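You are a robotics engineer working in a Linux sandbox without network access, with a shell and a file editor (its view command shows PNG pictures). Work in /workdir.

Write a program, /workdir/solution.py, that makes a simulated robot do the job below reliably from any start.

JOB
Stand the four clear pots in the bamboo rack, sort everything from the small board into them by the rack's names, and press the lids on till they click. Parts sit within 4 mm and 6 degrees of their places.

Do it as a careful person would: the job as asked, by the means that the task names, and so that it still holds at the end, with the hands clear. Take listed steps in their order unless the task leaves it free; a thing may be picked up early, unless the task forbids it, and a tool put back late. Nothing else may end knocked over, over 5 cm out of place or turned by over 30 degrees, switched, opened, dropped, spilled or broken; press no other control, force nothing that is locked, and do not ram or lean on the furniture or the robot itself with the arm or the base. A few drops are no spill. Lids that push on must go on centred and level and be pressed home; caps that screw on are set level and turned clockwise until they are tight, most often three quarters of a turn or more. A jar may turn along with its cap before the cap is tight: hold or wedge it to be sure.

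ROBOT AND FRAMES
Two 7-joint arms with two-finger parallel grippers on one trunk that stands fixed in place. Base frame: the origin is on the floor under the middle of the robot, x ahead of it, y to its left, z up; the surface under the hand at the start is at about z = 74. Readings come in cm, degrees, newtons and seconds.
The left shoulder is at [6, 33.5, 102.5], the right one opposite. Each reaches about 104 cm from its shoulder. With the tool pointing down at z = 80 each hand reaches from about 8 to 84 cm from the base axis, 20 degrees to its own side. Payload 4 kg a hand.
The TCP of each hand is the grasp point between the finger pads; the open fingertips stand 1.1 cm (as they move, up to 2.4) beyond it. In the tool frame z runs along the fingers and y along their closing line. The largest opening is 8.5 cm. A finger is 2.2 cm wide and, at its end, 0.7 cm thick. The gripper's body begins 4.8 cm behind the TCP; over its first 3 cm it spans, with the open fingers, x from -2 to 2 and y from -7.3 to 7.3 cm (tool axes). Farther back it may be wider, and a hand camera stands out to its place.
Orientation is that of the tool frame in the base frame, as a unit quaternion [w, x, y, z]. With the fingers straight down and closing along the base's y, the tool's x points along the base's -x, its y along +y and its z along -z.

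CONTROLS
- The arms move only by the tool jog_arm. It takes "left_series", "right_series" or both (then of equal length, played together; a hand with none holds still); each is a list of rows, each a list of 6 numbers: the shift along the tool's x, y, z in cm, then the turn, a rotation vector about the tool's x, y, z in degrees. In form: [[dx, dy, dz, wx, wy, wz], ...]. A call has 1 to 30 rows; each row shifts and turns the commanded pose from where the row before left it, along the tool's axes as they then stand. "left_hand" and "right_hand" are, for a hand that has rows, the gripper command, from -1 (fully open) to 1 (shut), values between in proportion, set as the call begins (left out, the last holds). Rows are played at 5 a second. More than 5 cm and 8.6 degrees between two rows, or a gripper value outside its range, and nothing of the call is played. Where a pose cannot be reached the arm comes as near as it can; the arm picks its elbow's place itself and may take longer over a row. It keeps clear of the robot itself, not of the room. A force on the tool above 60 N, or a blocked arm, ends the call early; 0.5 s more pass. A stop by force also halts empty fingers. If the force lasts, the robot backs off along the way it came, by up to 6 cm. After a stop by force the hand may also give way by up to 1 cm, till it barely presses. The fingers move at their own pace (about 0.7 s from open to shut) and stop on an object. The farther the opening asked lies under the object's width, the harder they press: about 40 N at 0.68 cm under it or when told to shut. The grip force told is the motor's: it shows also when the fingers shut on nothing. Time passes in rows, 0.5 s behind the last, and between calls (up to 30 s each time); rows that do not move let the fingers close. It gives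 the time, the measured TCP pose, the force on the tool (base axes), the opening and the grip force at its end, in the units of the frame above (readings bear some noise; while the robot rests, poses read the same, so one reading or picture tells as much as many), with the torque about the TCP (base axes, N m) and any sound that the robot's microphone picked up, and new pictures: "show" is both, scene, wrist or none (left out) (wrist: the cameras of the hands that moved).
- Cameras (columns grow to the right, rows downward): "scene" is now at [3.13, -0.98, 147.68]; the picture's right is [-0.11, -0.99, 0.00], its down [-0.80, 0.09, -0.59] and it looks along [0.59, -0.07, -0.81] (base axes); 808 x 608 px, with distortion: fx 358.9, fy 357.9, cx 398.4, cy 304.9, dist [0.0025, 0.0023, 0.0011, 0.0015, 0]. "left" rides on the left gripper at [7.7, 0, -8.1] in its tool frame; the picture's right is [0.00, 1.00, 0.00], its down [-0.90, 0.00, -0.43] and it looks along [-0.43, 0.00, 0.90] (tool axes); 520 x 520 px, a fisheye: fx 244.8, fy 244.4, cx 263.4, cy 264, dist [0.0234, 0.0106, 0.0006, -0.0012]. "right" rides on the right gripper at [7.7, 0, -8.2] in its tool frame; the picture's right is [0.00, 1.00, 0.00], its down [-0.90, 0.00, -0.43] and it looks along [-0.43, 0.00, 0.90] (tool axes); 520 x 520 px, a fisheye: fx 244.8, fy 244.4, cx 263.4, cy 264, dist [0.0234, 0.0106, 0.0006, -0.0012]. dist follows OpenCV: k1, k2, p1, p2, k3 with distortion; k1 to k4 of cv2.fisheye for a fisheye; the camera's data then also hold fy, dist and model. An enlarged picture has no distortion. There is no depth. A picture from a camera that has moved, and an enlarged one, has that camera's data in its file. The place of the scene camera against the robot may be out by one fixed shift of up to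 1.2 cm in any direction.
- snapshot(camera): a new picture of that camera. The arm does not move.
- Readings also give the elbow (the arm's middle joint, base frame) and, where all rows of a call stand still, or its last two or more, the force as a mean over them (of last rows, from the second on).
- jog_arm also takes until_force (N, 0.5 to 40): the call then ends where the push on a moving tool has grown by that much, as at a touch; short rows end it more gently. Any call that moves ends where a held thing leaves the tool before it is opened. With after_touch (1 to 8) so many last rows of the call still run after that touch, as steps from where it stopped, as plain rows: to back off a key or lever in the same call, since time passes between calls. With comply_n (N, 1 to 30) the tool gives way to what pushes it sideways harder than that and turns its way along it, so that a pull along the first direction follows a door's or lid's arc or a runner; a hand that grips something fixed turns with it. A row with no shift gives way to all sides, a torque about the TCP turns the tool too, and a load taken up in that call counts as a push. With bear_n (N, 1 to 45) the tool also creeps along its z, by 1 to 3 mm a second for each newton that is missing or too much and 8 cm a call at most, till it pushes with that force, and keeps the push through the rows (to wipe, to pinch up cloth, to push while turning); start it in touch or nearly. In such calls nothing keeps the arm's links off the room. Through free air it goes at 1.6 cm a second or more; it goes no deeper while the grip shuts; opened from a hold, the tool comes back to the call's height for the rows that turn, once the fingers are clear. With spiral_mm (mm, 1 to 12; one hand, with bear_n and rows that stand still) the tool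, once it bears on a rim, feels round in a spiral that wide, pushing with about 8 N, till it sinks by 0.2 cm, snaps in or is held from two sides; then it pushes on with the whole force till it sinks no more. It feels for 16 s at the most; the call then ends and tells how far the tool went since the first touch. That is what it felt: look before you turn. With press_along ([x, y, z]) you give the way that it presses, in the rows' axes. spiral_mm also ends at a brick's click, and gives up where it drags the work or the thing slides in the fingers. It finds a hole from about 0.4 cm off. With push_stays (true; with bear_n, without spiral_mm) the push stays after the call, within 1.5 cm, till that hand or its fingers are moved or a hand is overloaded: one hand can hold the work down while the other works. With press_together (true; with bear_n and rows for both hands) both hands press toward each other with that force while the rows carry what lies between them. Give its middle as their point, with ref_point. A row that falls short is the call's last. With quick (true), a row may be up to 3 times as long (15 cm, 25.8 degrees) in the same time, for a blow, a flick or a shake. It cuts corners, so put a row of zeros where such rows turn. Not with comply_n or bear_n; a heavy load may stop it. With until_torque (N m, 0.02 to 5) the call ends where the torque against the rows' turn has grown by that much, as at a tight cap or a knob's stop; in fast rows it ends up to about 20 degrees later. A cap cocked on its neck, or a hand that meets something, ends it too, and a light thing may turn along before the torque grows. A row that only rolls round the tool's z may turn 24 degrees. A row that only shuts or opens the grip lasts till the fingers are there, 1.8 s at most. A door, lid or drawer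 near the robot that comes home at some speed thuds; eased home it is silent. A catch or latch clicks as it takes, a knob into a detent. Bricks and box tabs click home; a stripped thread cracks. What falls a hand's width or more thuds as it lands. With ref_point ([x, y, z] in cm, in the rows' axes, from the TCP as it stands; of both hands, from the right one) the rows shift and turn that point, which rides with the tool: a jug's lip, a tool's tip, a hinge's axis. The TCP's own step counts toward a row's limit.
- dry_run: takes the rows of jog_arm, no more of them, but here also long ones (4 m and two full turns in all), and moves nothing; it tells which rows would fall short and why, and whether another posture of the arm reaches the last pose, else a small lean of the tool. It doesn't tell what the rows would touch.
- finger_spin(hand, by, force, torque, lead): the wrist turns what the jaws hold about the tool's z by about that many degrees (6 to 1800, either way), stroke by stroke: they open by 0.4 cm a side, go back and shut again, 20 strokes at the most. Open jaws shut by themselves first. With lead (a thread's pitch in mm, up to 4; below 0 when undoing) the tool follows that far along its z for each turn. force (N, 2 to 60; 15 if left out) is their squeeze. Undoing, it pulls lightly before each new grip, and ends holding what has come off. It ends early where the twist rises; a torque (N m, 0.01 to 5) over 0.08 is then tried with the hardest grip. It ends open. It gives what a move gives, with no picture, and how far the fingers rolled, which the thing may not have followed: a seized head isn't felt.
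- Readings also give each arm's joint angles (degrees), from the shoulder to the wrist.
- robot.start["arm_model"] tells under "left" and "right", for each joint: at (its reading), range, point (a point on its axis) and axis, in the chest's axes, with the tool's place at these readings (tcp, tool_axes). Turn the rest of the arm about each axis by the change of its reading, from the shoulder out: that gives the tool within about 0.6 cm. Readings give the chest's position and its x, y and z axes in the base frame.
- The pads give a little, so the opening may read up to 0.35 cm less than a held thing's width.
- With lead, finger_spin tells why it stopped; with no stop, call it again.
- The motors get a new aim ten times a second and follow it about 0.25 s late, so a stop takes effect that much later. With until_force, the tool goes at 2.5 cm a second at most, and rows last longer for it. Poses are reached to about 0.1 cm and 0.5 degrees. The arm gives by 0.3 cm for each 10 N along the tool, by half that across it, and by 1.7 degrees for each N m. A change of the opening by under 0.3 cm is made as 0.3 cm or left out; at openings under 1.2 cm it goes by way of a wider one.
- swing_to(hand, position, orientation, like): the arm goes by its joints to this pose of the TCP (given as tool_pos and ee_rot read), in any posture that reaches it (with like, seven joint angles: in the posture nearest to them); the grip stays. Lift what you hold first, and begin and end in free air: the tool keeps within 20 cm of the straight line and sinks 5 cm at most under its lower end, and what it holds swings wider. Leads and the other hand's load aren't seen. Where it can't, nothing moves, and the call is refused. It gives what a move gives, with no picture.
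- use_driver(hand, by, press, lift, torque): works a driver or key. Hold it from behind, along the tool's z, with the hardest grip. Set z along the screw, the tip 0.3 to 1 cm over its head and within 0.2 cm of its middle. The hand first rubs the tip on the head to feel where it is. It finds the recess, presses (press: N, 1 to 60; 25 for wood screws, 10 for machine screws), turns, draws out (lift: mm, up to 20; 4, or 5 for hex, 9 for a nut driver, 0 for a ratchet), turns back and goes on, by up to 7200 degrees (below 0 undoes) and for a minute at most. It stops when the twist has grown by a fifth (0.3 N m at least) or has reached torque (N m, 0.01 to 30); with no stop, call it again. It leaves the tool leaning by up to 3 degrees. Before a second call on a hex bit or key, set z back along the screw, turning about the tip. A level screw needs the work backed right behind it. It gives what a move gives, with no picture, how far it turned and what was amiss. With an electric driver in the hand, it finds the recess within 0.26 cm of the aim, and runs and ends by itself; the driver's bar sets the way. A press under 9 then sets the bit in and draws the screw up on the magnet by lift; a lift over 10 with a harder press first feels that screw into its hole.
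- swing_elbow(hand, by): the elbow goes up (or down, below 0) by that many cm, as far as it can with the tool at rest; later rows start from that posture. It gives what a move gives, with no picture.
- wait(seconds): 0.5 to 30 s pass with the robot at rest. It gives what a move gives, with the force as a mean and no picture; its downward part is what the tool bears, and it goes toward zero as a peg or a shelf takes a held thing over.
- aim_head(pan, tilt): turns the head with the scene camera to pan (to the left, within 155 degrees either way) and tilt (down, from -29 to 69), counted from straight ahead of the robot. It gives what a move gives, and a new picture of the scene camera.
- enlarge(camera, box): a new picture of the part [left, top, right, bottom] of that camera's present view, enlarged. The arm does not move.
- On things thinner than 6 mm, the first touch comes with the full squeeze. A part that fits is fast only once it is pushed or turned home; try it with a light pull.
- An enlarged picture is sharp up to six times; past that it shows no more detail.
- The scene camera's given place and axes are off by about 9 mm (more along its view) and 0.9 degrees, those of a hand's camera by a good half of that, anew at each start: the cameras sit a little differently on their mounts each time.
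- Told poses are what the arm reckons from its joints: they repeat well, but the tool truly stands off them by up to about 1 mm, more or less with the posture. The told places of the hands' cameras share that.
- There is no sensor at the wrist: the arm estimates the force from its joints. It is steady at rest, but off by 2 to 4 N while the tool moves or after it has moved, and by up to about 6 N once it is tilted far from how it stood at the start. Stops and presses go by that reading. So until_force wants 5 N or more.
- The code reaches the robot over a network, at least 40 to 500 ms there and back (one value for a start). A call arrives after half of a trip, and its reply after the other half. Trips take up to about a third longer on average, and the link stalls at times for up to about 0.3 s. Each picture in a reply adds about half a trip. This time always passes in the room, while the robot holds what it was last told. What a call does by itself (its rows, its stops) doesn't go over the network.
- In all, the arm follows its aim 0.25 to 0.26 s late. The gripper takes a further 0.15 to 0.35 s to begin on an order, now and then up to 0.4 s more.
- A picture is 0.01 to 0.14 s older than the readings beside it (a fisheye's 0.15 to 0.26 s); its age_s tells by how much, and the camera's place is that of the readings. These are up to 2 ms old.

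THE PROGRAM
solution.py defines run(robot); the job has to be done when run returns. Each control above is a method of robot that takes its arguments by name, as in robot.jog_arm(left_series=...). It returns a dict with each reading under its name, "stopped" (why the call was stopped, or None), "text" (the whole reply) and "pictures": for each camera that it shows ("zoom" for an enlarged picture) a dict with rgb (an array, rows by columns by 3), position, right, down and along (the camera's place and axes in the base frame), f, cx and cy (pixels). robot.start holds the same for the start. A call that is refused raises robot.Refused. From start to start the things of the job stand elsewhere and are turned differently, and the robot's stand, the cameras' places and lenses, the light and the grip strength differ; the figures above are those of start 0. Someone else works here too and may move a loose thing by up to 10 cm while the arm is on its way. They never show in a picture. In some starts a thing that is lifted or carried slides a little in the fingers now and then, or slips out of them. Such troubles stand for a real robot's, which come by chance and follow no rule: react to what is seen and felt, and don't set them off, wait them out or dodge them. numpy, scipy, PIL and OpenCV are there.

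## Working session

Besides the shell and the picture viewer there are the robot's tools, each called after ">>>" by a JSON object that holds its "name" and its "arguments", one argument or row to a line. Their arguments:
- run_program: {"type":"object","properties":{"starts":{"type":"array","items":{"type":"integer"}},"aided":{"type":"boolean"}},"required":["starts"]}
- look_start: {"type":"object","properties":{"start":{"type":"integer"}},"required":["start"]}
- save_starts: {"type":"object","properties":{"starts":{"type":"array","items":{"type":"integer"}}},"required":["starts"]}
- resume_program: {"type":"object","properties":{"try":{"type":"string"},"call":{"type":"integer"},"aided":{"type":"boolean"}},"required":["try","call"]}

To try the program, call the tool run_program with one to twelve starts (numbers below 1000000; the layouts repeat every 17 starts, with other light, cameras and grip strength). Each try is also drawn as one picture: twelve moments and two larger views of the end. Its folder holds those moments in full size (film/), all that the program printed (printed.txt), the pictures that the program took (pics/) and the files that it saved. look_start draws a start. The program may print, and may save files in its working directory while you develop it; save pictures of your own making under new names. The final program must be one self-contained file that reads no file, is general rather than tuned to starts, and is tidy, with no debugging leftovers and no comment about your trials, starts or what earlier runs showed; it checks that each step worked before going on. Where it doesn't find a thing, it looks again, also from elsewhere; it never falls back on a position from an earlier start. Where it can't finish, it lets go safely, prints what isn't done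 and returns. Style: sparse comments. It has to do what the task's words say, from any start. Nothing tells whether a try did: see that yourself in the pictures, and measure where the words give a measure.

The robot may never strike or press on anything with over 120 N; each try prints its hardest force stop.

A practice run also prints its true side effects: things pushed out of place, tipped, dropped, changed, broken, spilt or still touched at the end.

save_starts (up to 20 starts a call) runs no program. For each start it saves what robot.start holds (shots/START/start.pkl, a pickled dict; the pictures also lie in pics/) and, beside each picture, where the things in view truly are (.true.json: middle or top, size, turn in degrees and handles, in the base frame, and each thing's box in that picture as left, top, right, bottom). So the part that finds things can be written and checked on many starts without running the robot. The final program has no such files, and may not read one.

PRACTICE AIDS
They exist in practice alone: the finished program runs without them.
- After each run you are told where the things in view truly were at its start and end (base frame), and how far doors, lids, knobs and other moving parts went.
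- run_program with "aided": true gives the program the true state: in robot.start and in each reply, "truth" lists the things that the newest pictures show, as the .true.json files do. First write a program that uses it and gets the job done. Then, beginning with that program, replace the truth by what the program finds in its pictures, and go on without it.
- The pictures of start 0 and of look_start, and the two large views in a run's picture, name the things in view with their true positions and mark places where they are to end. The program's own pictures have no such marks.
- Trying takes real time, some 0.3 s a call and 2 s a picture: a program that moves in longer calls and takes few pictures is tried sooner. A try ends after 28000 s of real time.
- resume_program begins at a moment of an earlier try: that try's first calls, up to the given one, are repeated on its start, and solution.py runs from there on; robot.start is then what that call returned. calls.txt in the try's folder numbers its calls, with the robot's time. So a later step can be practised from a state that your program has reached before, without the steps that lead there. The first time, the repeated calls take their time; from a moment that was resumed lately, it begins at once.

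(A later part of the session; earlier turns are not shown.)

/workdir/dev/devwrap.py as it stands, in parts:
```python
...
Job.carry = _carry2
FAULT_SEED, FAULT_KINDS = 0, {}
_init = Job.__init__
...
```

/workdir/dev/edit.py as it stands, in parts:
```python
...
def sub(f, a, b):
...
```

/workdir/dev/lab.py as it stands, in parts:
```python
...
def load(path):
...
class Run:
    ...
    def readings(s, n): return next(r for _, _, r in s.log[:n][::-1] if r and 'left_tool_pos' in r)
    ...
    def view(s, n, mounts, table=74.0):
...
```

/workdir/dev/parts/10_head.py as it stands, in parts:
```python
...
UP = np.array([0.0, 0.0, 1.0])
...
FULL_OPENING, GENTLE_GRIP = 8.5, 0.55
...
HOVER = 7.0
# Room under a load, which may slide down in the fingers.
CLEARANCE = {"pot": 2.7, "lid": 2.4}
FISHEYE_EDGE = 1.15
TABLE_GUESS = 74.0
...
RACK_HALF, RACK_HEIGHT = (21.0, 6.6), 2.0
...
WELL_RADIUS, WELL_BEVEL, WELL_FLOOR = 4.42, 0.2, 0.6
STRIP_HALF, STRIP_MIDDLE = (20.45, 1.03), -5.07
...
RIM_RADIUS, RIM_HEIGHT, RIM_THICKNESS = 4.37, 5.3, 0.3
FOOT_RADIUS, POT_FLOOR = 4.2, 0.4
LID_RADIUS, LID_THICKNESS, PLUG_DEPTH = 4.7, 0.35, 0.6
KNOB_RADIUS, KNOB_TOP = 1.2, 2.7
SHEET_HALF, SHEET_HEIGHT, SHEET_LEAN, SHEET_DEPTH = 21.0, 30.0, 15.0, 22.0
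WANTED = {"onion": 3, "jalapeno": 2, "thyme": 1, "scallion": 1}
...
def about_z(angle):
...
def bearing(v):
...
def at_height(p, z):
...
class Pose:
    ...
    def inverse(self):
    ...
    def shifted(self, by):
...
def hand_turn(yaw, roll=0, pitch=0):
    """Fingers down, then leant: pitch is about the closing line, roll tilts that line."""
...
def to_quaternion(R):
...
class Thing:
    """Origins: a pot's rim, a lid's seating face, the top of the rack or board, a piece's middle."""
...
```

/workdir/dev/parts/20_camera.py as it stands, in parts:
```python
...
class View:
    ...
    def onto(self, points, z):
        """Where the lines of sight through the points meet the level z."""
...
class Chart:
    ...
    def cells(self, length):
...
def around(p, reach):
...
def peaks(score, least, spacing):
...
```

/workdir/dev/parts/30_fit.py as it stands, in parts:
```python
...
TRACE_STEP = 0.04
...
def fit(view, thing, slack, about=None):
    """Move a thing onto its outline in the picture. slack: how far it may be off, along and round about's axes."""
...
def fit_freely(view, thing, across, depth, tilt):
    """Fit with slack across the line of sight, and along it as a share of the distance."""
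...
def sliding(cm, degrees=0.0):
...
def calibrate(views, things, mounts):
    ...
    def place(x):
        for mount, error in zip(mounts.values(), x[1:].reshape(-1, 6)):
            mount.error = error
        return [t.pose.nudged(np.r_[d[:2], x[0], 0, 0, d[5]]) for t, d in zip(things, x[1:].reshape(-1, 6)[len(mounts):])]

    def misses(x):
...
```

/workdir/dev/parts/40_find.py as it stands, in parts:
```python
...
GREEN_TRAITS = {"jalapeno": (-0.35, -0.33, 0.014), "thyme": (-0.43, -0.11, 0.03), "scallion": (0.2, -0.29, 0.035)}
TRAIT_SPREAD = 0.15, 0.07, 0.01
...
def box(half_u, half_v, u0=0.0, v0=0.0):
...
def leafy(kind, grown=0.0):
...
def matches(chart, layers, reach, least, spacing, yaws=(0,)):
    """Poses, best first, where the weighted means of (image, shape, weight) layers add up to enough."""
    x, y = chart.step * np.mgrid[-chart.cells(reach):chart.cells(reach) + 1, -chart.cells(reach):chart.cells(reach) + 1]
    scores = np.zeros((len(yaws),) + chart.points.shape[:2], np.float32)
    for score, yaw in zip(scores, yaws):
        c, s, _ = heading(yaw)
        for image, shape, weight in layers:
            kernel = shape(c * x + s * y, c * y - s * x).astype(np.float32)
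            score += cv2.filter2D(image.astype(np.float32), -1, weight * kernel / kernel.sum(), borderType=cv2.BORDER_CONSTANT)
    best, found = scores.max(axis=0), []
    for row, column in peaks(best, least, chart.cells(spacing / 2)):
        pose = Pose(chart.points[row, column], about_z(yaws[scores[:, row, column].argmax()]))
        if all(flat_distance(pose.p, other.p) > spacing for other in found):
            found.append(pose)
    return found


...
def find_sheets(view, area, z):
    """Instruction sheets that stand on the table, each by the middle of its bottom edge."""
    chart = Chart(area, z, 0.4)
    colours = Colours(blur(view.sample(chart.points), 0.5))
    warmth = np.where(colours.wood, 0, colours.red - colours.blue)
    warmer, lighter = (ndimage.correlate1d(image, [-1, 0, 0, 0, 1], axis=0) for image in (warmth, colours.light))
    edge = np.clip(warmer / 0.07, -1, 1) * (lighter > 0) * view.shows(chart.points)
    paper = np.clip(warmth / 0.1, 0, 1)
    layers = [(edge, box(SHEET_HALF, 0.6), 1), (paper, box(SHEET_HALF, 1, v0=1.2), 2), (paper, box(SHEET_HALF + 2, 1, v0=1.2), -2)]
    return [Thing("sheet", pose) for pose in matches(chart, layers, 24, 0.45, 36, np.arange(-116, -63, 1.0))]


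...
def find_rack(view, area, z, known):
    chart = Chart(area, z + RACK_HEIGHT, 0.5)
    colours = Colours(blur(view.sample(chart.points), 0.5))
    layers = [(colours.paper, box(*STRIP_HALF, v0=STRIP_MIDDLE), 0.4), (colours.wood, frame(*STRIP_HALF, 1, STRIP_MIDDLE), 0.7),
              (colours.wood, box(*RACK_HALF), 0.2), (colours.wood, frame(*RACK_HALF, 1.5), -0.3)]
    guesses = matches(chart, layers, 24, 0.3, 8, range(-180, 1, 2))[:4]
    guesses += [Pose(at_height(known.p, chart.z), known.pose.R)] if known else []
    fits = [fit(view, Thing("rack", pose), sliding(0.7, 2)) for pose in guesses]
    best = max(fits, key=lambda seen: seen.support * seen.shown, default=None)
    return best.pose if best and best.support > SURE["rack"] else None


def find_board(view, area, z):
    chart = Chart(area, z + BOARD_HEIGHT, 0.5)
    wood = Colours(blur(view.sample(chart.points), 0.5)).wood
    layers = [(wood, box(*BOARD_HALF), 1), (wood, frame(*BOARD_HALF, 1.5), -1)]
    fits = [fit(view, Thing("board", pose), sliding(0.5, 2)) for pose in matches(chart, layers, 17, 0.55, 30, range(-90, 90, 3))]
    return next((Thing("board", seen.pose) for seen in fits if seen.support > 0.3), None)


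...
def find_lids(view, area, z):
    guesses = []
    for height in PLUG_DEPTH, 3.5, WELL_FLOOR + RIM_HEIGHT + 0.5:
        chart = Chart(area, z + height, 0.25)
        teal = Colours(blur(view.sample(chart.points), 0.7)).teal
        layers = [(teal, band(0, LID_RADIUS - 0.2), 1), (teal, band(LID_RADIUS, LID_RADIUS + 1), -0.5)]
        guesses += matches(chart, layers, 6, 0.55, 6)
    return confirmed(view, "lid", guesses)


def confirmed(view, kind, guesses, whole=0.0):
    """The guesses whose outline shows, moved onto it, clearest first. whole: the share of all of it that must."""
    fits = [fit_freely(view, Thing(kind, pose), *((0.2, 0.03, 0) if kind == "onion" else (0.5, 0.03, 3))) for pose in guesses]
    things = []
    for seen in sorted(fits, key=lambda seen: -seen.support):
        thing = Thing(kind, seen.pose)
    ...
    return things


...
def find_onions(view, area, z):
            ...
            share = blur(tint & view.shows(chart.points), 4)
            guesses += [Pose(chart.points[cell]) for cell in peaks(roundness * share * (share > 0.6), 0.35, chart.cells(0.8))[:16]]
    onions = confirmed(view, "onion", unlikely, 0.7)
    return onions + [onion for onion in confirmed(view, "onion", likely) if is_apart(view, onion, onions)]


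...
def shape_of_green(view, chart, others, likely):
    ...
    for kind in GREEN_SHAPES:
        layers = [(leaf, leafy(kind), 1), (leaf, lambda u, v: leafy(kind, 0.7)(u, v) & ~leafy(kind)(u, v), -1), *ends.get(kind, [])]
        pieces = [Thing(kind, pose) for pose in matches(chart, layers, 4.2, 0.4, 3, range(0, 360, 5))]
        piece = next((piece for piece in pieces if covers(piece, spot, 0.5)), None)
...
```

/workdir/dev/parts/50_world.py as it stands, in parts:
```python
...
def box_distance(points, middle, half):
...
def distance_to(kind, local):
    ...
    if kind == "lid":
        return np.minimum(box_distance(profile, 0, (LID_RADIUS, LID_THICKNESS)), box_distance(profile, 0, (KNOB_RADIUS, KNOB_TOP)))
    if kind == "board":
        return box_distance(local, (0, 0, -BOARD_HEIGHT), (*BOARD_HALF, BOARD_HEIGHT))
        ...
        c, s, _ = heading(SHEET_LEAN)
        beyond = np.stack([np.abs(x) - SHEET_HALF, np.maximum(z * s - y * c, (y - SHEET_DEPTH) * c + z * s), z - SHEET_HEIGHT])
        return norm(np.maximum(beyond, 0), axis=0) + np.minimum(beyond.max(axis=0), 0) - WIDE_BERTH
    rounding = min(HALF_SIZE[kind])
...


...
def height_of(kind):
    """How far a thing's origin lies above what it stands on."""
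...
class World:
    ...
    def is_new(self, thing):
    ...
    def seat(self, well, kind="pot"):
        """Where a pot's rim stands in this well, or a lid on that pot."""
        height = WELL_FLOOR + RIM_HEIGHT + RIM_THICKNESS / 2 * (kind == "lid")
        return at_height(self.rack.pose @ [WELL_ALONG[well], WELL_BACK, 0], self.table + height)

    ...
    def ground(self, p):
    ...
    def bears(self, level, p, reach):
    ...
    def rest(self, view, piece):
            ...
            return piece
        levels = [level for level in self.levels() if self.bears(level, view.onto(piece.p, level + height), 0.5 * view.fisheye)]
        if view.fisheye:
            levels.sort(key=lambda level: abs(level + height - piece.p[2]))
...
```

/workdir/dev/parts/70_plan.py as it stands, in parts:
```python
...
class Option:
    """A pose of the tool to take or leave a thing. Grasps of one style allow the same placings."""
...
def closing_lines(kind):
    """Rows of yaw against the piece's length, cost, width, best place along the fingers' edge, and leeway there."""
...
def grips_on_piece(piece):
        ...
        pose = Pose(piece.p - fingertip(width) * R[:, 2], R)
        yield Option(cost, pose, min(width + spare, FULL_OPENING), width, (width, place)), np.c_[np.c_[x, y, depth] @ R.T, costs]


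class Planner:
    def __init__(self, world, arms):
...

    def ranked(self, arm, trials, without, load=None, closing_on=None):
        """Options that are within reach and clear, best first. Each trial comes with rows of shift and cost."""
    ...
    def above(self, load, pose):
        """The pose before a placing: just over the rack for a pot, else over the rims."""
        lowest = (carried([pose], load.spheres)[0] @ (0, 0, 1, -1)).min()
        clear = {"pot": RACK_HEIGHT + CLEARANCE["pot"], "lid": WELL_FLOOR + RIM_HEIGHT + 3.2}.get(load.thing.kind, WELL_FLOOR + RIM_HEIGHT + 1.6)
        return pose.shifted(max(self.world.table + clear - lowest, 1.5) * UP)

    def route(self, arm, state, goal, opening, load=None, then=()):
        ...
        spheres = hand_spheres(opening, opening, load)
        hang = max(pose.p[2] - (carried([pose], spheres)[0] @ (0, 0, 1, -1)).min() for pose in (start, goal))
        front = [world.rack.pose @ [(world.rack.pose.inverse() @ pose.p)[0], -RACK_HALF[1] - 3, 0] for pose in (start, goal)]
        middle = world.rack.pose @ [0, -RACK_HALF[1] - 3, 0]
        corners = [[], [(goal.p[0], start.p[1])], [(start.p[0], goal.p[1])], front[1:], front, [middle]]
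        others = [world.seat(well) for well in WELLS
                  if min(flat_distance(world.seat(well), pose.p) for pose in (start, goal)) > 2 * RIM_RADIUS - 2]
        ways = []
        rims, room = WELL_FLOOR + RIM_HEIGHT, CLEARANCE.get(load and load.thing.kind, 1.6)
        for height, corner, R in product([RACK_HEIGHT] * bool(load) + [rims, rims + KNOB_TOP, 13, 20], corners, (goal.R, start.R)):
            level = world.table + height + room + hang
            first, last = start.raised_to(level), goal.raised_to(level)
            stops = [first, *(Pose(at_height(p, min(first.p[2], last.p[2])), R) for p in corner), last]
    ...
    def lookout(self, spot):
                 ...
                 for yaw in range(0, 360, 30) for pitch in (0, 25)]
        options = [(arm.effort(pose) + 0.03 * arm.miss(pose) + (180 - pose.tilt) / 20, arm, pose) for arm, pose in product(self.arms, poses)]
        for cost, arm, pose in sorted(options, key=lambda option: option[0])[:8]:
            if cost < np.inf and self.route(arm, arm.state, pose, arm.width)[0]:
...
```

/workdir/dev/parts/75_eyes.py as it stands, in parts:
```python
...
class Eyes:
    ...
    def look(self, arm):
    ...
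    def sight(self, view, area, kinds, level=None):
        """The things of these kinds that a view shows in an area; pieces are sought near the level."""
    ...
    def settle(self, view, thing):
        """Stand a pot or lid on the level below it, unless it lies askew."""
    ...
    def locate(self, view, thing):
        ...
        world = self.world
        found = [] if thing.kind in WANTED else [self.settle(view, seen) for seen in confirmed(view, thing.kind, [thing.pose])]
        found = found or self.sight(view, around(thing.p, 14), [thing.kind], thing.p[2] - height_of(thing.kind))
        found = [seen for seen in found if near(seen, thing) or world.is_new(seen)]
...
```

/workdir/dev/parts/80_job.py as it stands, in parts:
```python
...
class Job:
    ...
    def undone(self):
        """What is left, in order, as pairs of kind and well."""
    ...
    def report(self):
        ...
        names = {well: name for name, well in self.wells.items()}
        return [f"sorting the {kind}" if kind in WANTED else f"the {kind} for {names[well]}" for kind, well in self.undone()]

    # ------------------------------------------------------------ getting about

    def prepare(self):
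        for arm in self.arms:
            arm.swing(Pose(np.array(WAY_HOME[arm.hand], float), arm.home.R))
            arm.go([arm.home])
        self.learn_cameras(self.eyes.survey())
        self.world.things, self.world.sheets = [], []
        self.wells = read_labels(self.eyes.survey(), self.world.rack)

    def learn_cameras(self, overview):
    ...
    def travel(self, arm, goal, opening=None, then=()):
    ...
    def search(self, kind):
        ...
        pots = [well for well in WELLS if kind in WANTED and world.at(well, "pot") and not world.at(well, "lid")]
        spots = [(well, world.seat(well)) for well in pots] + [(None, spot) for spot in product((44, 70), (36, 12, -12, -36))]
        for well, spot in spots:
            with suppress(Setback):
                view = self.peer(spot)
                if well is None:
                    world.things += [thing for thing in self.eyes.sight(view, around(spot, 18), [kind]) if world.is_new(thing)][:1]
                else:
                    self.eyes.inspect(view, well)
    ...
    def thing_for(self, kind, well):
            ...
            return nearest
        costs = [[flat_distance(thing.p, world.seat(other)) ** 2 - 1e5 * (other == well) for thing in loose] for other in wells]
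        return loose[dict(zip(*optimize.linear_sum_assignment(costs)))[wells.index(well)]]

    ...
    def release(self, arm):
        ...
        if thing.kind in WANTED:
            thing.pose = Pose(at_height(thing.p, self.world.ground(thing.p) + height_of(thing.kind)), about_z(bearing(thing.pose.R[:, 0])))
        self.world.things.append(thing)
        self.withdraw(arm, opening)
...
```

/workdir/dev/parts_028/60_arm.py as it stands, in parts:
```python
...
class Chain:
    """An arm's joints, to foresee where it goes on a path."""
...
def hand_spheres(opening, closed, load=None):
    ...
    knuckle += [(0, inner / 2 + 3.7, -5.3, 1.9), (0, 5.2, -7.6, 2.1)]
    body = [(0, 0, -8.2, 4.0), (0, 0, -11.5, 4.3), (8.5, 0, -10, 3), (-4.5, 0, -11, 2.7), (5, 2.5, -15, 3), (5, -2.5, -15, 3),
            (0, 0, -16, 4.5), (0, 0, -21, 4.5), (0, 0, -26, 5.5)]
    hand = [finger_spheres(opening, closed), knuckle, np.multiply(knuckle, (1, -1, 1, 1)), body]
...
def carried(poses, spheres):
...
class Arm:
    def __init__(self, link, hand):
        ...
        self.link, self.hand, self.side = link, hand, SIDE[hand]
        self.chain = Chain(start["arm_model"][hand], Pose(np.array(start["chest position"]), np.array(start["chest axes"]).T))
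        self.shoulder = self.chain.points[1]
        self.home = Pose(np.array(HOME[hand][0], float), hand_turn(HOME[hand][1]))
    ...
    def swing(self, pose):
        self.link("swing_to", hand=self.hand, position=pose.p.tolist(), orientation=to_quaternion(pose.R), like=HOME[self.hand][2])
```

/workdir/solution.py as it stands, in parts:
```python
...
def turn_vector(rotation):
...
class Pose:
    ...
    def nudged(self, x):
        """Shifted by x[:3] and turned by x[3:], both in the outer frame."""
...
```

```bash
cd /workdir/dev; python - <<'EOF'
from edit import *
sub('40_find.py','''            score += cv2.filter2D(image.astype(np.float32), -1, weight * kernel / kernel.sum(), borderType=cv2.BORDER_CONSTANT)
''','''            kernel *= weight / kernel.sum()
            score += cv2.filter2D(image.astype(np.float32), -1, kernel, borderType=cv2.BORDER_CONSTANT)
''')
sub('40_find.py','''(edge, box(SHEET_HALF, 0.6), 1), (paper, box(SHEET_HALF, 1, v0=1.2), 2), (paper,''','''(edge, box(SHEET_HALF, 0.6), 1),
              (paper, box(SHEET_HALF, 1, v0=1.2), 2), (paper,''')
sub('40_find.py','''v0=STRIP_MIDDLE), 0.4), (colours.wood, frame''','''v0=STRIP_MIDDLE), 0.4),
              (colours.wood, frame''')
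sub('40_find.py','''    fits = [fit(view, Thing("board", pose), sliding(0.5, 2)) for pose in matches(chart, layers, 17, 0.55, 30, range(-90, 90, 3))]
''','''    guesses = matches(chart, layers, 17, 0.55, 30, range(-90, 90, 3))
    fits = [fit(view, Thing("board", pose), sliding(0.5, 2)) for pose in guesses]
''')
sub('40_find.py','''    fits = [fit_freely(view, Thing(kind, pose), *((0.2, 0.03, 0) if kind == "onion" else (0.5, 0.03, 3))) for pose in guesses]
''','''    slack = (0.2, 0.03, 0) if kind == "onion" else (0.5, 0.03, 3)
    fits = [fit_freely(view, Thing(kind, pose), *slack) for pose in guesses]
''')
sub('40_find.py','''            guesses += [Pose(chart.points[cell]) for cell in peaks(roundness * share * (share > 0.6), 0.35, chart.cells(0.8))[:16]]
''','''            cells = peaks(roundness * share * (share > 0.6), 0.35, chart.cells(0.8))
            guesses += [Pose(chart.points[cell]) for cell in cells[:16]]
''')
sub('40_find.py','''        layers = [(leaf, leafy(kind), 1), (leaf, lambda u, v: leafy(kind, 0.7)(u, v) & ~leafy(kind)(u, v), -1), *ends.get(kind, [])]
''','''        layers = [(leaf, leafy(kind), 1), (leaf, lambda u, v: leafy(kind, 0.7)(u, v) & ~leafy(kind)(u, v), -1)]
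        layers += ends.get(kind, [])
''')
sub('50_world.py','''(LID_RADIUS, LID_THICKNESS)), box_distance(profile''','''(LID_RADIUS, LID_THICKNESS)),
                          box_distance(profile''')
sub('50_world.py','''        beyond = np.stack([np.abs(x) - SHEET_HALF, np.maximum(z * s - y * c, (y - SHEET_DEPTH) * c + z * s), z - SHEET_HEIGHT])
''','''        faces = np.maximum(z * s - y * c, (y - SHEET_DEPTH) * c + z * s)
        beyond = np.stack([np.abs(x) - SHEET_HALF, faces, z - SHEET_HEIGHT])
''')
sub('50_world.py','''        levels = [level for level in self.levels() if self.bears(level, view.onto(piece.p, level + height), 0.5 * view.fisheye)]
''','''        doubt = 0.5 if view.fisheye else 0
        levels = [level for level in self.levels() if self.bears(level, view.onto(piece.p, level + height), doubt)]
''')
sub('60_arm.py','''(-4.5, 0, -11, 2.7), (5, 2.5, -15, 3), (5, -2.5, -15, 3),
            (0, 0, -16''','''(-4.5, 0, -11, 2.7),
            (5, 2.5, -15, 3), (5, -2.5, -15, 3), (0, 0, -16''')
sub('60_arm.py','''        self.chain = Chain(start["arm_model"][hand], Pose(np.array(start["chest position"]), np.array(start["chest axes"]).T))
''','''        chest = Pose(np.array(start["chest position"]), np.array(start["chest axes"]).T)
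        self.chain = Chain(start["arm_model"][hand], chest)
''')
sub('60_arm.py','''orientation=to_quaternion(pose.R), like=''','''orientation=to_quaternion(pose.R),
                  like=''')
sub('70_plan.py','''        yield Option(cost, pose, min(width + spare, FULL_OPENING), width, (width, place)), np.c_[np.c_[x, y, depth] @ R.T, costs]
''','''        option = Option(cost, pose, min(width + spare, FULL_OPENING), width, (width, place))
        yield option, np.c_[np.c_[x, y, depth] @ R.T, costs]
''')
sub('70_plan.py','''        lowest = (carried([pose], load.spheres)[0] @ (0, 0, 1, -1)).min()
        clear = {"pot": RACK_HEIGHT + CLEARANCE["pot"], "lid": WELL_FLOOR + RIM_HEIGHT + 3.2}.get(load.thing.kind, WELL_FLOOR + RIM_HEIGHT + 1.6)
        return pose.shifted(max(self.world.table + clear - lowest, 1.5) * UP)
''','''        height = {"pot": RACK_HEIGHT + clearance(load), "lid": RIMS + 3.2}.get(load.thing.kind, RIMS + clearance(load))
        return pose.shifted(max(self.world.table + height - lowest(pose, load.spheres), 1.5) * UP)
''')
sub('70_plan.py','''        hang = max(pose.p[2] - (carried([pose], spheres)[0] @ (0, 0, 1, -1)).min() for pose in (start, goal))
        front = [world.rack.pose @ [(world.rack.pose.inverse() @ pose.p)[0], -RACK_HALF[1] - 3, 0] for pose in (start, goal)]
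        middle = world.rack.pose @ [0, -RACK_HALF[1] - 3, 0]
''','''        hang = max(pose.p[2] - lowest(pose, spheres) for pose in (start, goal))
        *front, middle = [world.rack.pose @ [(world.rack.pose.inverse() @ p)[0], -RACK_HALF[1] - 3, 0]
                          for p in (start.p, goal.p, world.rack.p)]
''')
sub('70_plan.py','''        ways = []
        rims, room = WELL_FLOOR + RIM_HEIGHT, CLEARANCE.get(load and load.thing.kind, 1.6)
        for height, corner, R in product([RACK_HEIGHT] * bool(load) + [rims, rims + KNOB_TOP, 13, 20], corners, (goal.R, start.R)):
            level = world.table + height + room + hang
''','''        heights, ways = [RACK_HEIGHT] * bool(load) + [RIMS, RIMS + KNOB_TOP, 13, 20], []
        for height, corner, R in product(heights, corners, (goal.R, start.R)):
            level = world.table + height + clearance(load) + hang
''')
sub('70_plan.py','''class Planner:''','''def lowest(pose, spheres):
    return (carried([pose], spheres)[0] @ (0, 0, 1, -1)).min()


def clearance(load):
    """Room to leave under the hand; a pot or lid may slide a long way down in the fingers."""
    return {"pot": 2.7, "lid": 2.4}.get(load and load.thing.kind, 1.6)


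class Planner:''')
sub('10_head.py','''# Room under a load, which may slide down in the fingers.
CLEARANCE = {"pot": 2.7, "lid": 2.4}
''','')
sub('10_head.py','''FOOT_RADIUS, POT_FLOOR = 4.2, 0.4
''','''FOOT_RADIUS, POT_FLOOR = 4.2, 0.4
RIMS = WELL_FLOOR + RIM_HEIGHT
''')
sub('70_plan.py','''(180 - pose.tilt) / 20, arm, pose) for arm, pose in product(self.arms, poses)]''','''(180 - pose.tilt) / 20, arm, pose)
                   for arm, pose in product(self.arms, poses)]''')
sub('75_eyes.py','''        found = [] if thing.kind in WANTED else [self.settle(view, seen) for seen in confirmed(view, thing.kind, [thing.pose])]
''','''        guesses = [] if thing.kind in WANTED else [thing.pose]
        found = [self.settle(view, seen) for seen in confirmed(view, thing.kind, guesses)]
''')
sub('80_job.py','''        return [f"sorting the {kind}" if kind in WANTED else f"the {kind} for {names[well]}" for kind, well in self.undone()]
''','''        return [f"sorting the {kind}" if kind in WANTED else f"the {kind} for {names[well]}"
                for kind, well in self.undone()]
''')
sub('80_job.py','''        for arm in self.arms:
            for across, height, yaw, roll, pitch in (22, 19, 40, 0, 0), (11, 16, 95, 15, 0), (2, 19, 185, 0, 0), (-4, 18, 120, 0, 20):
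                p = [world.rack.p[0] - 14, world.rack.p[1] / 2 + arm.side * across, world.table + height]
                with suppress(Setback):
                    self.travel(arm, Pose(np.array(p), hand_turn(arm.side * yaw, arm.side * roll, pitch)))
                    views.append(self.eyes.look(arm))
''','''        stances = (22, 19, 40, 0, 0), (11, 16, 95, 15, 0), (2, 19, 185, 0, 0), (-4, 18, 120, 0, 20)
        for arm, (across, height, yaw, roll, pitch) in product(self.arms, stances):
            p = [world.rack.p[0] - 14, world.rack.p[1] / 2 + arm.side * across, world.table + height]
            with suppress(Setback):
                self.travel(arm, Pose(np.array(p), hand_turn(arm.side * yaw, arm.side * roll, pitch)))
                views.append(self.eyes.look(arm))
''')
sub('80_job.py','''        spots = [(well, world.seat(well)) for well in pots] + [(None, spot) for spot in product((44, 70), (36, 12, -12, -36))]
        for well, spot in spots:
''','''        elsewhere = [(None, spot) for spot in product((44, 70), (36, 12, -12, -36))]
        for well, spot in [(well, world.seat(well)) for well in pots] + elsewhere:
''')
sub('80_job.py','''                    world.things += [thing for thing in self.eyes.sight(view, around(spot, 18), [kind]) if world.is_new(thing)][:1]
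''','''                    found = self.eyes.sight(view, around(spot, 18), [kind])
                    world.things += [thing for thing in found if world.is_new(thing)][:1]
''')
sub('80_job.py','''** 2 - 1e5 * (other == well) for thing in loose] for other in wells]''','''** 2 - 1e5 * (other == well) for thing in loose]
                 for other in wells]''')
sub('80_job.py','''            thing.pose = Pose(at_height(thing.p, self.world.ground(thing.p) + height_of(thing.kind)), about_z(bearing(thing.pose.R[:, 0])))
''','''            z = self.world.ground(thing.p) + height_of(thing.kind)
            thing.pose = Pose(at_height(thing.p, z), about_z(bearing(thing.pose.R[:, 0])))
''')
sub('50_world.py','height = WELL_FLOOR + RIM_HEIGHT + RIM_THICKNESS / 2','height = RIMS + RIM_THICKNESS / 2')
sub('40_find.py','3.5, WELL_FLOOR + RIM_HEIGHT + 0.5:','3.5, RIMS + 0.5:')
EOF
./build.sh final; awk 'length>120{print FILENAME":"FNR": "$0}' parts/*.py
```

```text
1750 ../solution.py
parts/30_fit.py:78:         self.offset = self.offsets[place] + TRACE_STEP / 2 * (after - before)[peak] / (2 * strength - before - after)[peak]
parts/30_fit.py:112:         moves = np.c_[trace.across @ about.R, np.radians(np.cross(trace.points - about.p, trace.across) @ about.R)] * slack
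parts/30_fit.py:116:             picks = random.choice(len(rows), (1500, max(3, np.count_nonzero(slack))), p=trace.weight / trace.weight.sum())
parts/30_fit.py:143:         return [t.pose.nudged(np.r_[d[:2], x[0], 0, 0, d[5]]) for t, d in zip(things, x[1:].reshape(-1, 6)[len(mounts):])]
parts/30_fit.py:150:     prior = np.concatenate([[0.15]] + [np.repeat((0.9, 0.7) if name == "scene" else 0.4, (3, 3) if name == "scene" else 6)
parts/40_find.py:230:             traits = np.percentile(lighter[body], 80), np.percentile(colours.red[body], 30), np.percentile(grain[body], 30)
parts/40_find.py:231:             readings.append((norm(np.subtract(traits, GREEN_TRAITS[kind]) / TRAIT_SPREAD) - 2 * (kind in likely), piece))
parts/60_arm.py:51:             links.append(np.vstack([np.linspace(points[1], points[3], 6)[2:], np.linspace(points[3], points[5], 6)[1:]]))
parts/70_plan.py:40:     return across + [(yaw + skew, 5 + (skew / 10) ** 2, 2 * length, 0, 0.25) for yaw in (90, 270) for skew in (0, 10, -10)]
parts/70_plan.py:45:     for (yaw, cost, width, place, leeway), (roll, pitch), spare in product(closing_lines(piece.kind), leans, (1.1, 1.9)):
parts/70_plan.py:75:                 effort += 3 * sum(norm(pose.p - option.pose.p) < 2.5 and norm(turn_vector(pose.R @ option.pose.R.T)) < 20
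parts/70_plan.py:79:                 crowding = [self.world.crowding(carried([option.pose], spheres) + shifts[:, None] * (1, 1, 1, 0), ignored)
parts/70_plan.py:111:         """Stops on a clear, low way to the goal from which the arm can go on to the poses `then`, and its state there."""
parts/80_job.py:38:         return next(task for task in self.undone() if task[1] == well) == (kind, well) and not (kind == "lid" and strays)
```

```bash
cd /workdir/dev; python - <<'EOF'
from edit import *
sub('30_fit.py','''        self.offset = self.offsets[place] + TRACE_STEP / 2 * (after - before)[peak] / (2 * strength - before - after)[peak]
''','''        fraction = (after - before)[peak] / (2 * strength - before - after)[peak] / 2
        self.offset = self.offsets[place] + TRACE_STEP * fraction
''')
sub('30_fit.py','''        moves = np.c_[trace.across @ about.R, np.radians(np.cross(trace.points - about.p, trace.across) @ about.R)] * slack
''','''        levers = np.radians(np.cross(trace.points - about.p, trace.across))
        moves = np.c_[trace.across @ about.R, levers @ about.R] * slack
''')
sub('30_fit.py','''            picks = random.choice(len(rows), (1500, max(3, np.count_nonzero(slack))), p=trace.weight / trace.weight.sum())
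''','''            count = max(3, np.count_nonzero(slack))
            picks = random.choice(len(rows), (1500, count), p=trace.weight / trace.weight.sum())
''')
sub('30_fit.py','''        for mount, error in zip(mounts.values(), x[1:].reshape(-1, 6)):
            mount.error = error
        return [t.pose.nudged(np.r_[d[:2], x[0], 0, 0, d[5]]) for t, d in zip(things, x[1:].reshape(-1, 6)[len(mounts):])]
''','''        errors, shifts = np.split(x[1:].reshape(-1, 6), [len(mounts)])
        for mount, error in zip(mounts.values(), errors):
            mount.error = error
        return [thing.pose.nudged(np.r_[shift[:2], x[0], 0, 0, shift[5]]) for thing, shift in zip(things, shifts)]
''')
sub('30_fit.py','''    prior = np.concatenate([[0.15]] + [np.repeat((0.9, 0.7) if name == "scene" else 0.4, (3, 3) if name == "scene" else 6)
                                       for name in mounts] + [np.full(6 * len(things), 3.0)])
''','''    looseness = [(0.9, 0.7) if name == "scene" else (0.4, 0.4) for name in mounts] + [(3.0, 3.0)] * len(things)
    prior = np.r_[0.15, np.repeat(looseness, 3)]
''')
sub('40_find.py','''            traits = np.percentile(lighter[body], 80), np.percentile(colours.red[body], 30), np.percentile(grain[body], 30)
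            readings.append((norm(np.subtract(traits, GREEN_TRAITS[kind]) / TRAIT_SPREAD) - 2 * (kind in likely), piece))
''','''            traits = [np.percentile(trait[body], at) for trait, at in ((lighter, 80), (colours.red, 30), (grain, 30))]
            unlike = norm(np.subtract(traits, GREEN_TRAITS[kind]) / TRAIT_SPREAD)
            readings.append((unlike - 2 * (kind in likely), piece))
''')
sub('60_arm.py','''            links.append(np.vstack([np.linspace(points[1], points[3], 6)[2:], np.linspace(points[3], points[5], 6)[1:]]))
''','''            shoulder, elbow, wrist = points[1::2]
            links.append(np.vstack([np.linspace(shoulder, elbow, 6)[2:], np.linspace(elbow, wrist, 6)[1:]]))
''')
sub('70_plan.py','''    return across + [(yaw + skew, 5 + (skew / 10) ** 2, 2 * length, 0, 0.25) for yaw in (90, 270) for skew in (0, 10, -10)]
''','''    along = [(yaw + skew, 5 + (skew / 10) ** 2, 2 * length, 0, 0.25) for yaw in (90, 270) for skew in (0, 10, -10)]
    return across + along
''')
sub('70_plan.py','''    for (yaw, cost, width, place, leeway), (roll, pitch), spare in product(closing_lines(piece.kind), leans, (1.1, 1.9)):
''','''    lines = closing_lines(piece.kind)
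    for (yaw, cost, width, place, leeway), (roll, pitch), spare in product(lines, leans, (1.1, 1.9)):
''')
sub('70_plan.py','''                effort += 3 * sum(norm(pose.p - option.pose.p) < 2.5 and norm(turn_vector(pose.R @ option.pose.R.T)) < 20
                                  for pose in self.tried)
''','''                effort += 3 * self.times_tried(option.pose)
''')
sub('70_plan.py','''    def ranked(self''','''    def times_tried(self, pose):
        return sum(norm(other.p - pose.p) < 2.5 and norm(turn_vector(other.R @ pose.R.T)) < 20 for other in self.tried)

    def ranked(self''')
sub('70_plan.py','''                crowding = [self.world.crowding(carried([option.pose], spheres) + shifts[:, None] * (1, 1, 1, 0), ignored)
''','''                offsets = shifts[:, None] * (1, 1, 1, 0)
                crowding = [self.world.crowding(carried([option.pose], spheres) + offsets, ignored)
''')
sub('70_plan.py','''"""Stops on a clear, low way to the goal from which the arm can go on to the poses `then`, and its state there."""''',
'''"""Stops on a clear, low way to the goal that lets the arm go on to the poses `then`, and its state there."""''')
sub('80_job.py','''        return next(task for task in self.undone() if task[1] == well) == (kind, well) and not (kind == "lid" and strays)
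''','''        first = next(task for task in self.undone() if task[1] == well)
        return first == (kind, well) and not (kind == "lid" and strays)
''')
EOF
./build.sh; awk 'length>120{print FILENAME":"FNR": "$0}' parts/*.py
sed -i 's/^FAULT_SEED, FAULT_KINDS = 0, {}/FAULT_SEED, FAULT_KINDS = 0, {"pot": 4, "onion": 3, "jalapeno": 2, "lid": 4}/' ../solution.py; grep -n "^FAULT_SEED" ../solution.py; python -c "
from lab import *
print(np.r_[0.15,np.repeat([(0.9,0.7),(0.4,0.4),(3.,3.)],3)])"; cat t9.py | head -30
```

```text
1864 ../solution.py
1849:FAULT_SEED, FAULT_KINDS = 0, {"pot": 4, "onion": 3, "jalapeno": 2, "lid": 4}
[0.15 0.9  0.9  0.9  0.7  0.7  0.7  0.4  0.4  0.4  0.4  0.4  0.4  3.   3.   3.   3.   3.   3.  ]
from lab import *
import time
class FakeRobot:
    def __init__(s, d):
        s.start = pickle.load(open(f'/workdir/shots/{name(d)}/start.pkl', 'rb'))
def put(link, arm, pose, angles):
    link.readings = dict(link.readings)
    link.readings[arm.hand + '_tool_pos'] = pose.p; link.readings[arm.hand + '_ee_rot'] = to_quaternion(pose.R); link.readings[arm.hand + '_joint angles'] = angles
def home(link, arms):
    for a in arms: put(link, a, a.home, a.chain.follow(np.array(HOME[a.hand][2], float), [a.home])[0])
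def desc(o):
    y, l = yaw_and_lean(o.pose.R); return f'{o.cost:.1f}/y{y:.0f}' + (f'/r{l[0]:.0f}p{l[1]:.0f}' if norm(l) > 1 else '')
for d in [SURVEYS[int(i)] for i in sys.argv[1:]] or SURVEYS:
    t0 = time.time()
    m, th = calibrated(d); v = scene(d, m['scene']); T = true_things(truth(d))
    w = World(); w.area = find_table(v, 74); w.rack = [t for t in T if t.kind == 'rack'][0]; w.board = find_board(v, w.area, 74)
    w.sheets = find_sheets(v, ((w.rack.p[0] + 3, 100), (w.area[1][0], 85)), 74)
    w.things = [t for t in T if t.kind != 'rack']
    G = find_greens(v, w.area, 74, [])
    for t in w.all('jalapeno', 'thyme', 'scallion'):
        g = min(G, key=lambda g: flat_distance(g.p, t.p)); t.pose = Pose(t.p, g.pose.R)
    link = Link(FakeRobot(d)); arms = [Arm(link, h) for h in HANDS]; pl = Planner(w, arms)
    tasks = [(t, i) for i, t in enumerate(sorted(w.all('pot'), key=lambda t: -t.p[1]))]
    tasks += [(t, i) for i, k in enumerate(WANTED) for t in w.all(k)]
    tasks += [(t, i) for i, t in enumerate(sorted(w.all('lid'), key=lambda t: -t.p[1] - 0.5 * t.p[0]))]
    out = []
    for t, well in tasks:
        s = f'{t.kind[:3]}{well}:'
        for attempt in range(2):
            home(link, arms)
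```

```bash
cd /workdir/dev; export OMP_NUM_THREADS=1 OPENBLAS_NUM_THREADS=1; (timeout 560 python t9.py 0 2 4 6 8 10 12 14 16 > o1.txt 2>&1 &) ; timeout 560 python t9.py 1 3 5 7 9 11 13 15 > o2.txt 2>&1; sleep 15; cat o1.txt o2.txt | cut -c1-420
```

```text
0 133s oni0:L 0.2/y44>3.0/y90 n3 d0.7@2.0/-90  | oni0:L 0.1/y58>3.4/y45 n3 d0.7@2.0/45  | oni0:R 0.8/y-80/r0p15>6.5/y165/r-15p0 n3 d2.8@2.0/157  | jal1:L 1.7/y-155>4.1/y75/r-15p0 n4 d2.0@1.3/0  | jal1:L 1.1/y175>4.4/y135/r0p15 n4 d1.3@0.8/180  | thy2:RELAY L 5.8/y180>1.4/y75 n3 d0.2 R 0.3/y-15>2.1/y-90 n4 d1.3@0.3/90  | sca3:R 1.1/y20>2.0/y-105 n4 d1.3@0.3/-113 
2 116s oni0:L 0.0/y62>3.3/y90 n3 d0.7@2.0/-90  | oni0:L 1.5/y75/r-15p0>3.8/y45 n3 d0.7@2.0/45  | oni0:L 0.8/y25/r-0p-15>6.7/y150/r15p0 n3 d2.8@2.0/157  | jal1:L 0.8/y145/r0p15>4.2/y135/r0p15 n5 d1.3@1.3/-113  | jal1:R 2.7/y-115>3.3/y-45 n4 d2.0@0.8/68  | thy2:L 0.0/y120>6.1/y135/r0p15 n4 d2.0@0.3/0  | sca3:R 0.9/y-40>2.0/y-105 n4 d1.3@0.3/-113 
4 142s oni0:L 0.0/y70>3.1/y90 n3 d0.7@2.0/-90  | oni0:L 0.2/y55>3.6/y45 n3 d0.7@2.0/45  | oni0:L 0.1/y51>6.5/y150/r15p0 n3 d2.8@2.0/157  | jal1:L 1.3/y15>4.1/y45/r-15p0 n4 d2.0@1.3/-45  | jal1:R 0.9/y-40>3.3/y-120 n3 d2.0@0.8/135  | thy2:R 1.7/y-20>2.1/y-90 n4 d1.3@0.3/90  | sca3:R 5.7/y-75/r15p0>1.4/y-90 n3 d0.7@0.3/-90 
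6 88s oni0:L 1.7/y168/r0p15>3.9/y135/r0p15 n3 d1.3@2.2/-45  | oni0:L 0.0/y52>5.4/y90 n3 d0.7@2.0/90  | oni0:L 0.0/y58>6.7/y-165/r15p0 n3 d2.8@2.0/-158  | jal1:L 0.9/y135/r0p15>4.5/y135/r0p15 n4 d1.3@1.3/-112  | jal1:L 0.0/y100>5.2/y150/r-0p15 n4 d2.0@0.8/67  | thy2:RELAY L 0.5/y-155>1.7/y75 n3 d0.2 R 0.3/y-105>2.1/y-90 n3 d1.3@0.3/90  | sca3:R 1.6/y-30>2.0/y-105 n4 d1.3@0.3/67 
1 89s oni0:L 0.1/y52>3.4/y135 n3 d0.7@2.0/-45  | oni0:L 0.1/y178>3.9/y90 n3 d0.7@2.0/90  | oni0:L 0.6/y27/r-0p-15>6.4/y-165/r15p0 n4 d2.8@2.0/-158  | jal1:L 0.1/y-170>4.3/y90/r-15p0 n4 d2.0@1.3/0  | jal1:L 0.9/y85>4.4/y135/r0p15 n4 d1.3@0.8/180  | thy2:L 8.5/y53>5.0/y135/r0p15 n4 d2.0@0.8/-45  | sca3:R 2.3/y-85/r0p15>2.6/y-90 n4 d1.3@0.3/-90 
3 80s oni0:L 0.0/y94>3.8/y135 n3 d0.7@2.0/-45  | oni0:L 0.6/y42/r0p-15>4.4/y90 n3 d0.7@2.0/90  | oni0:L 0.2/y180>6.5/y-165/r15p0 n3 d2.8@2.0/-158  | jal1:L 0.9/y130>4.2/y45/r-15p0 n4 d2.0@1.3/-45  | jal1:L 0.9/y90>4.5/y165/r0p15 n4 d1.3@0.8/135  | thy2:L 0.3/y160>4.9/y135/r0p15 n4 d1.3@0.3/-45  | sca3:R 2.7/y-85/r0p15>2.6/y-90 n4 d1.3@0.3/-90 
5 126s oni0:L 1.0/y69/r-15p-0>3.0/y90 n3 d0.7@2.0/90  | oni0:L 0.4/y58>3.4/y45 n3 d0.7@2.0/-135  | oni0:L 0.1/y48>6.3/y165/r15p-0 n3 d2.8@2.0/-23  | jal1:L 0.1/y170>4.2/y75 n4 d1.3@0.8/-157  | jal1:L 0.9/y80>5.1/y105/r-15p0 n4 d2.0@1.3/23  | thy2:L 5.5/y70/r-0p15>2.8/y105/r0p15 n4 d1.3@0.3/-67  | sca3:R 0.4/y10>2.2/y-90 n4 d1.3@0.3/-90 
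7 110s oni0:L 0.1/y48>3.0/y90 n3 d0.7@2.0/-90  | oni0:L 0.1/y49>3.4/y45 n3 d0.7@2.0/45  | oni0:R 0.5/y-39/r-0p-15>6.3/y-15/r15p0 n4 d2.8@2.0/157  | jal1:L 1.0/y45>4.1/y90/r-15p0 n4 d2.0@1.3/0  | jal1:L 0.8/y95>3.7/y90 n3 d2.0@0.8/180  | thy2:R 1.7/y-0>2.1/y-90 n4 d1.3@0.3/90  | sca3:L 0.0/y105>6.1/y135/r0p15 n4 d1.3@0.3/67 
9 113s oni0:L 0.1/y56>3.0/y90 n3 d0.7@2.0/90  | oni0:L 0.0/y89>3.4/y45 n3 d0.7@2.0/-135  | oni0:L 0.0/y79>6.3/y150/r-15p-0 n3 d2.8@2.0/-23  | jal1:L 1.1/y-175>4.1/y90/r-15p0 n4 d2.0@1.3/0  | jal1:L 0.3/y35>4.0/y90 n5 d2.0@0.8/180  | thy2:L 1.3/y85>4.2/y135/r0p15 n4 d1.3@0.3/-45  | sca3:R 1.1/y-145>2.0/y-105 n4 d1.3@0.3/67 
```

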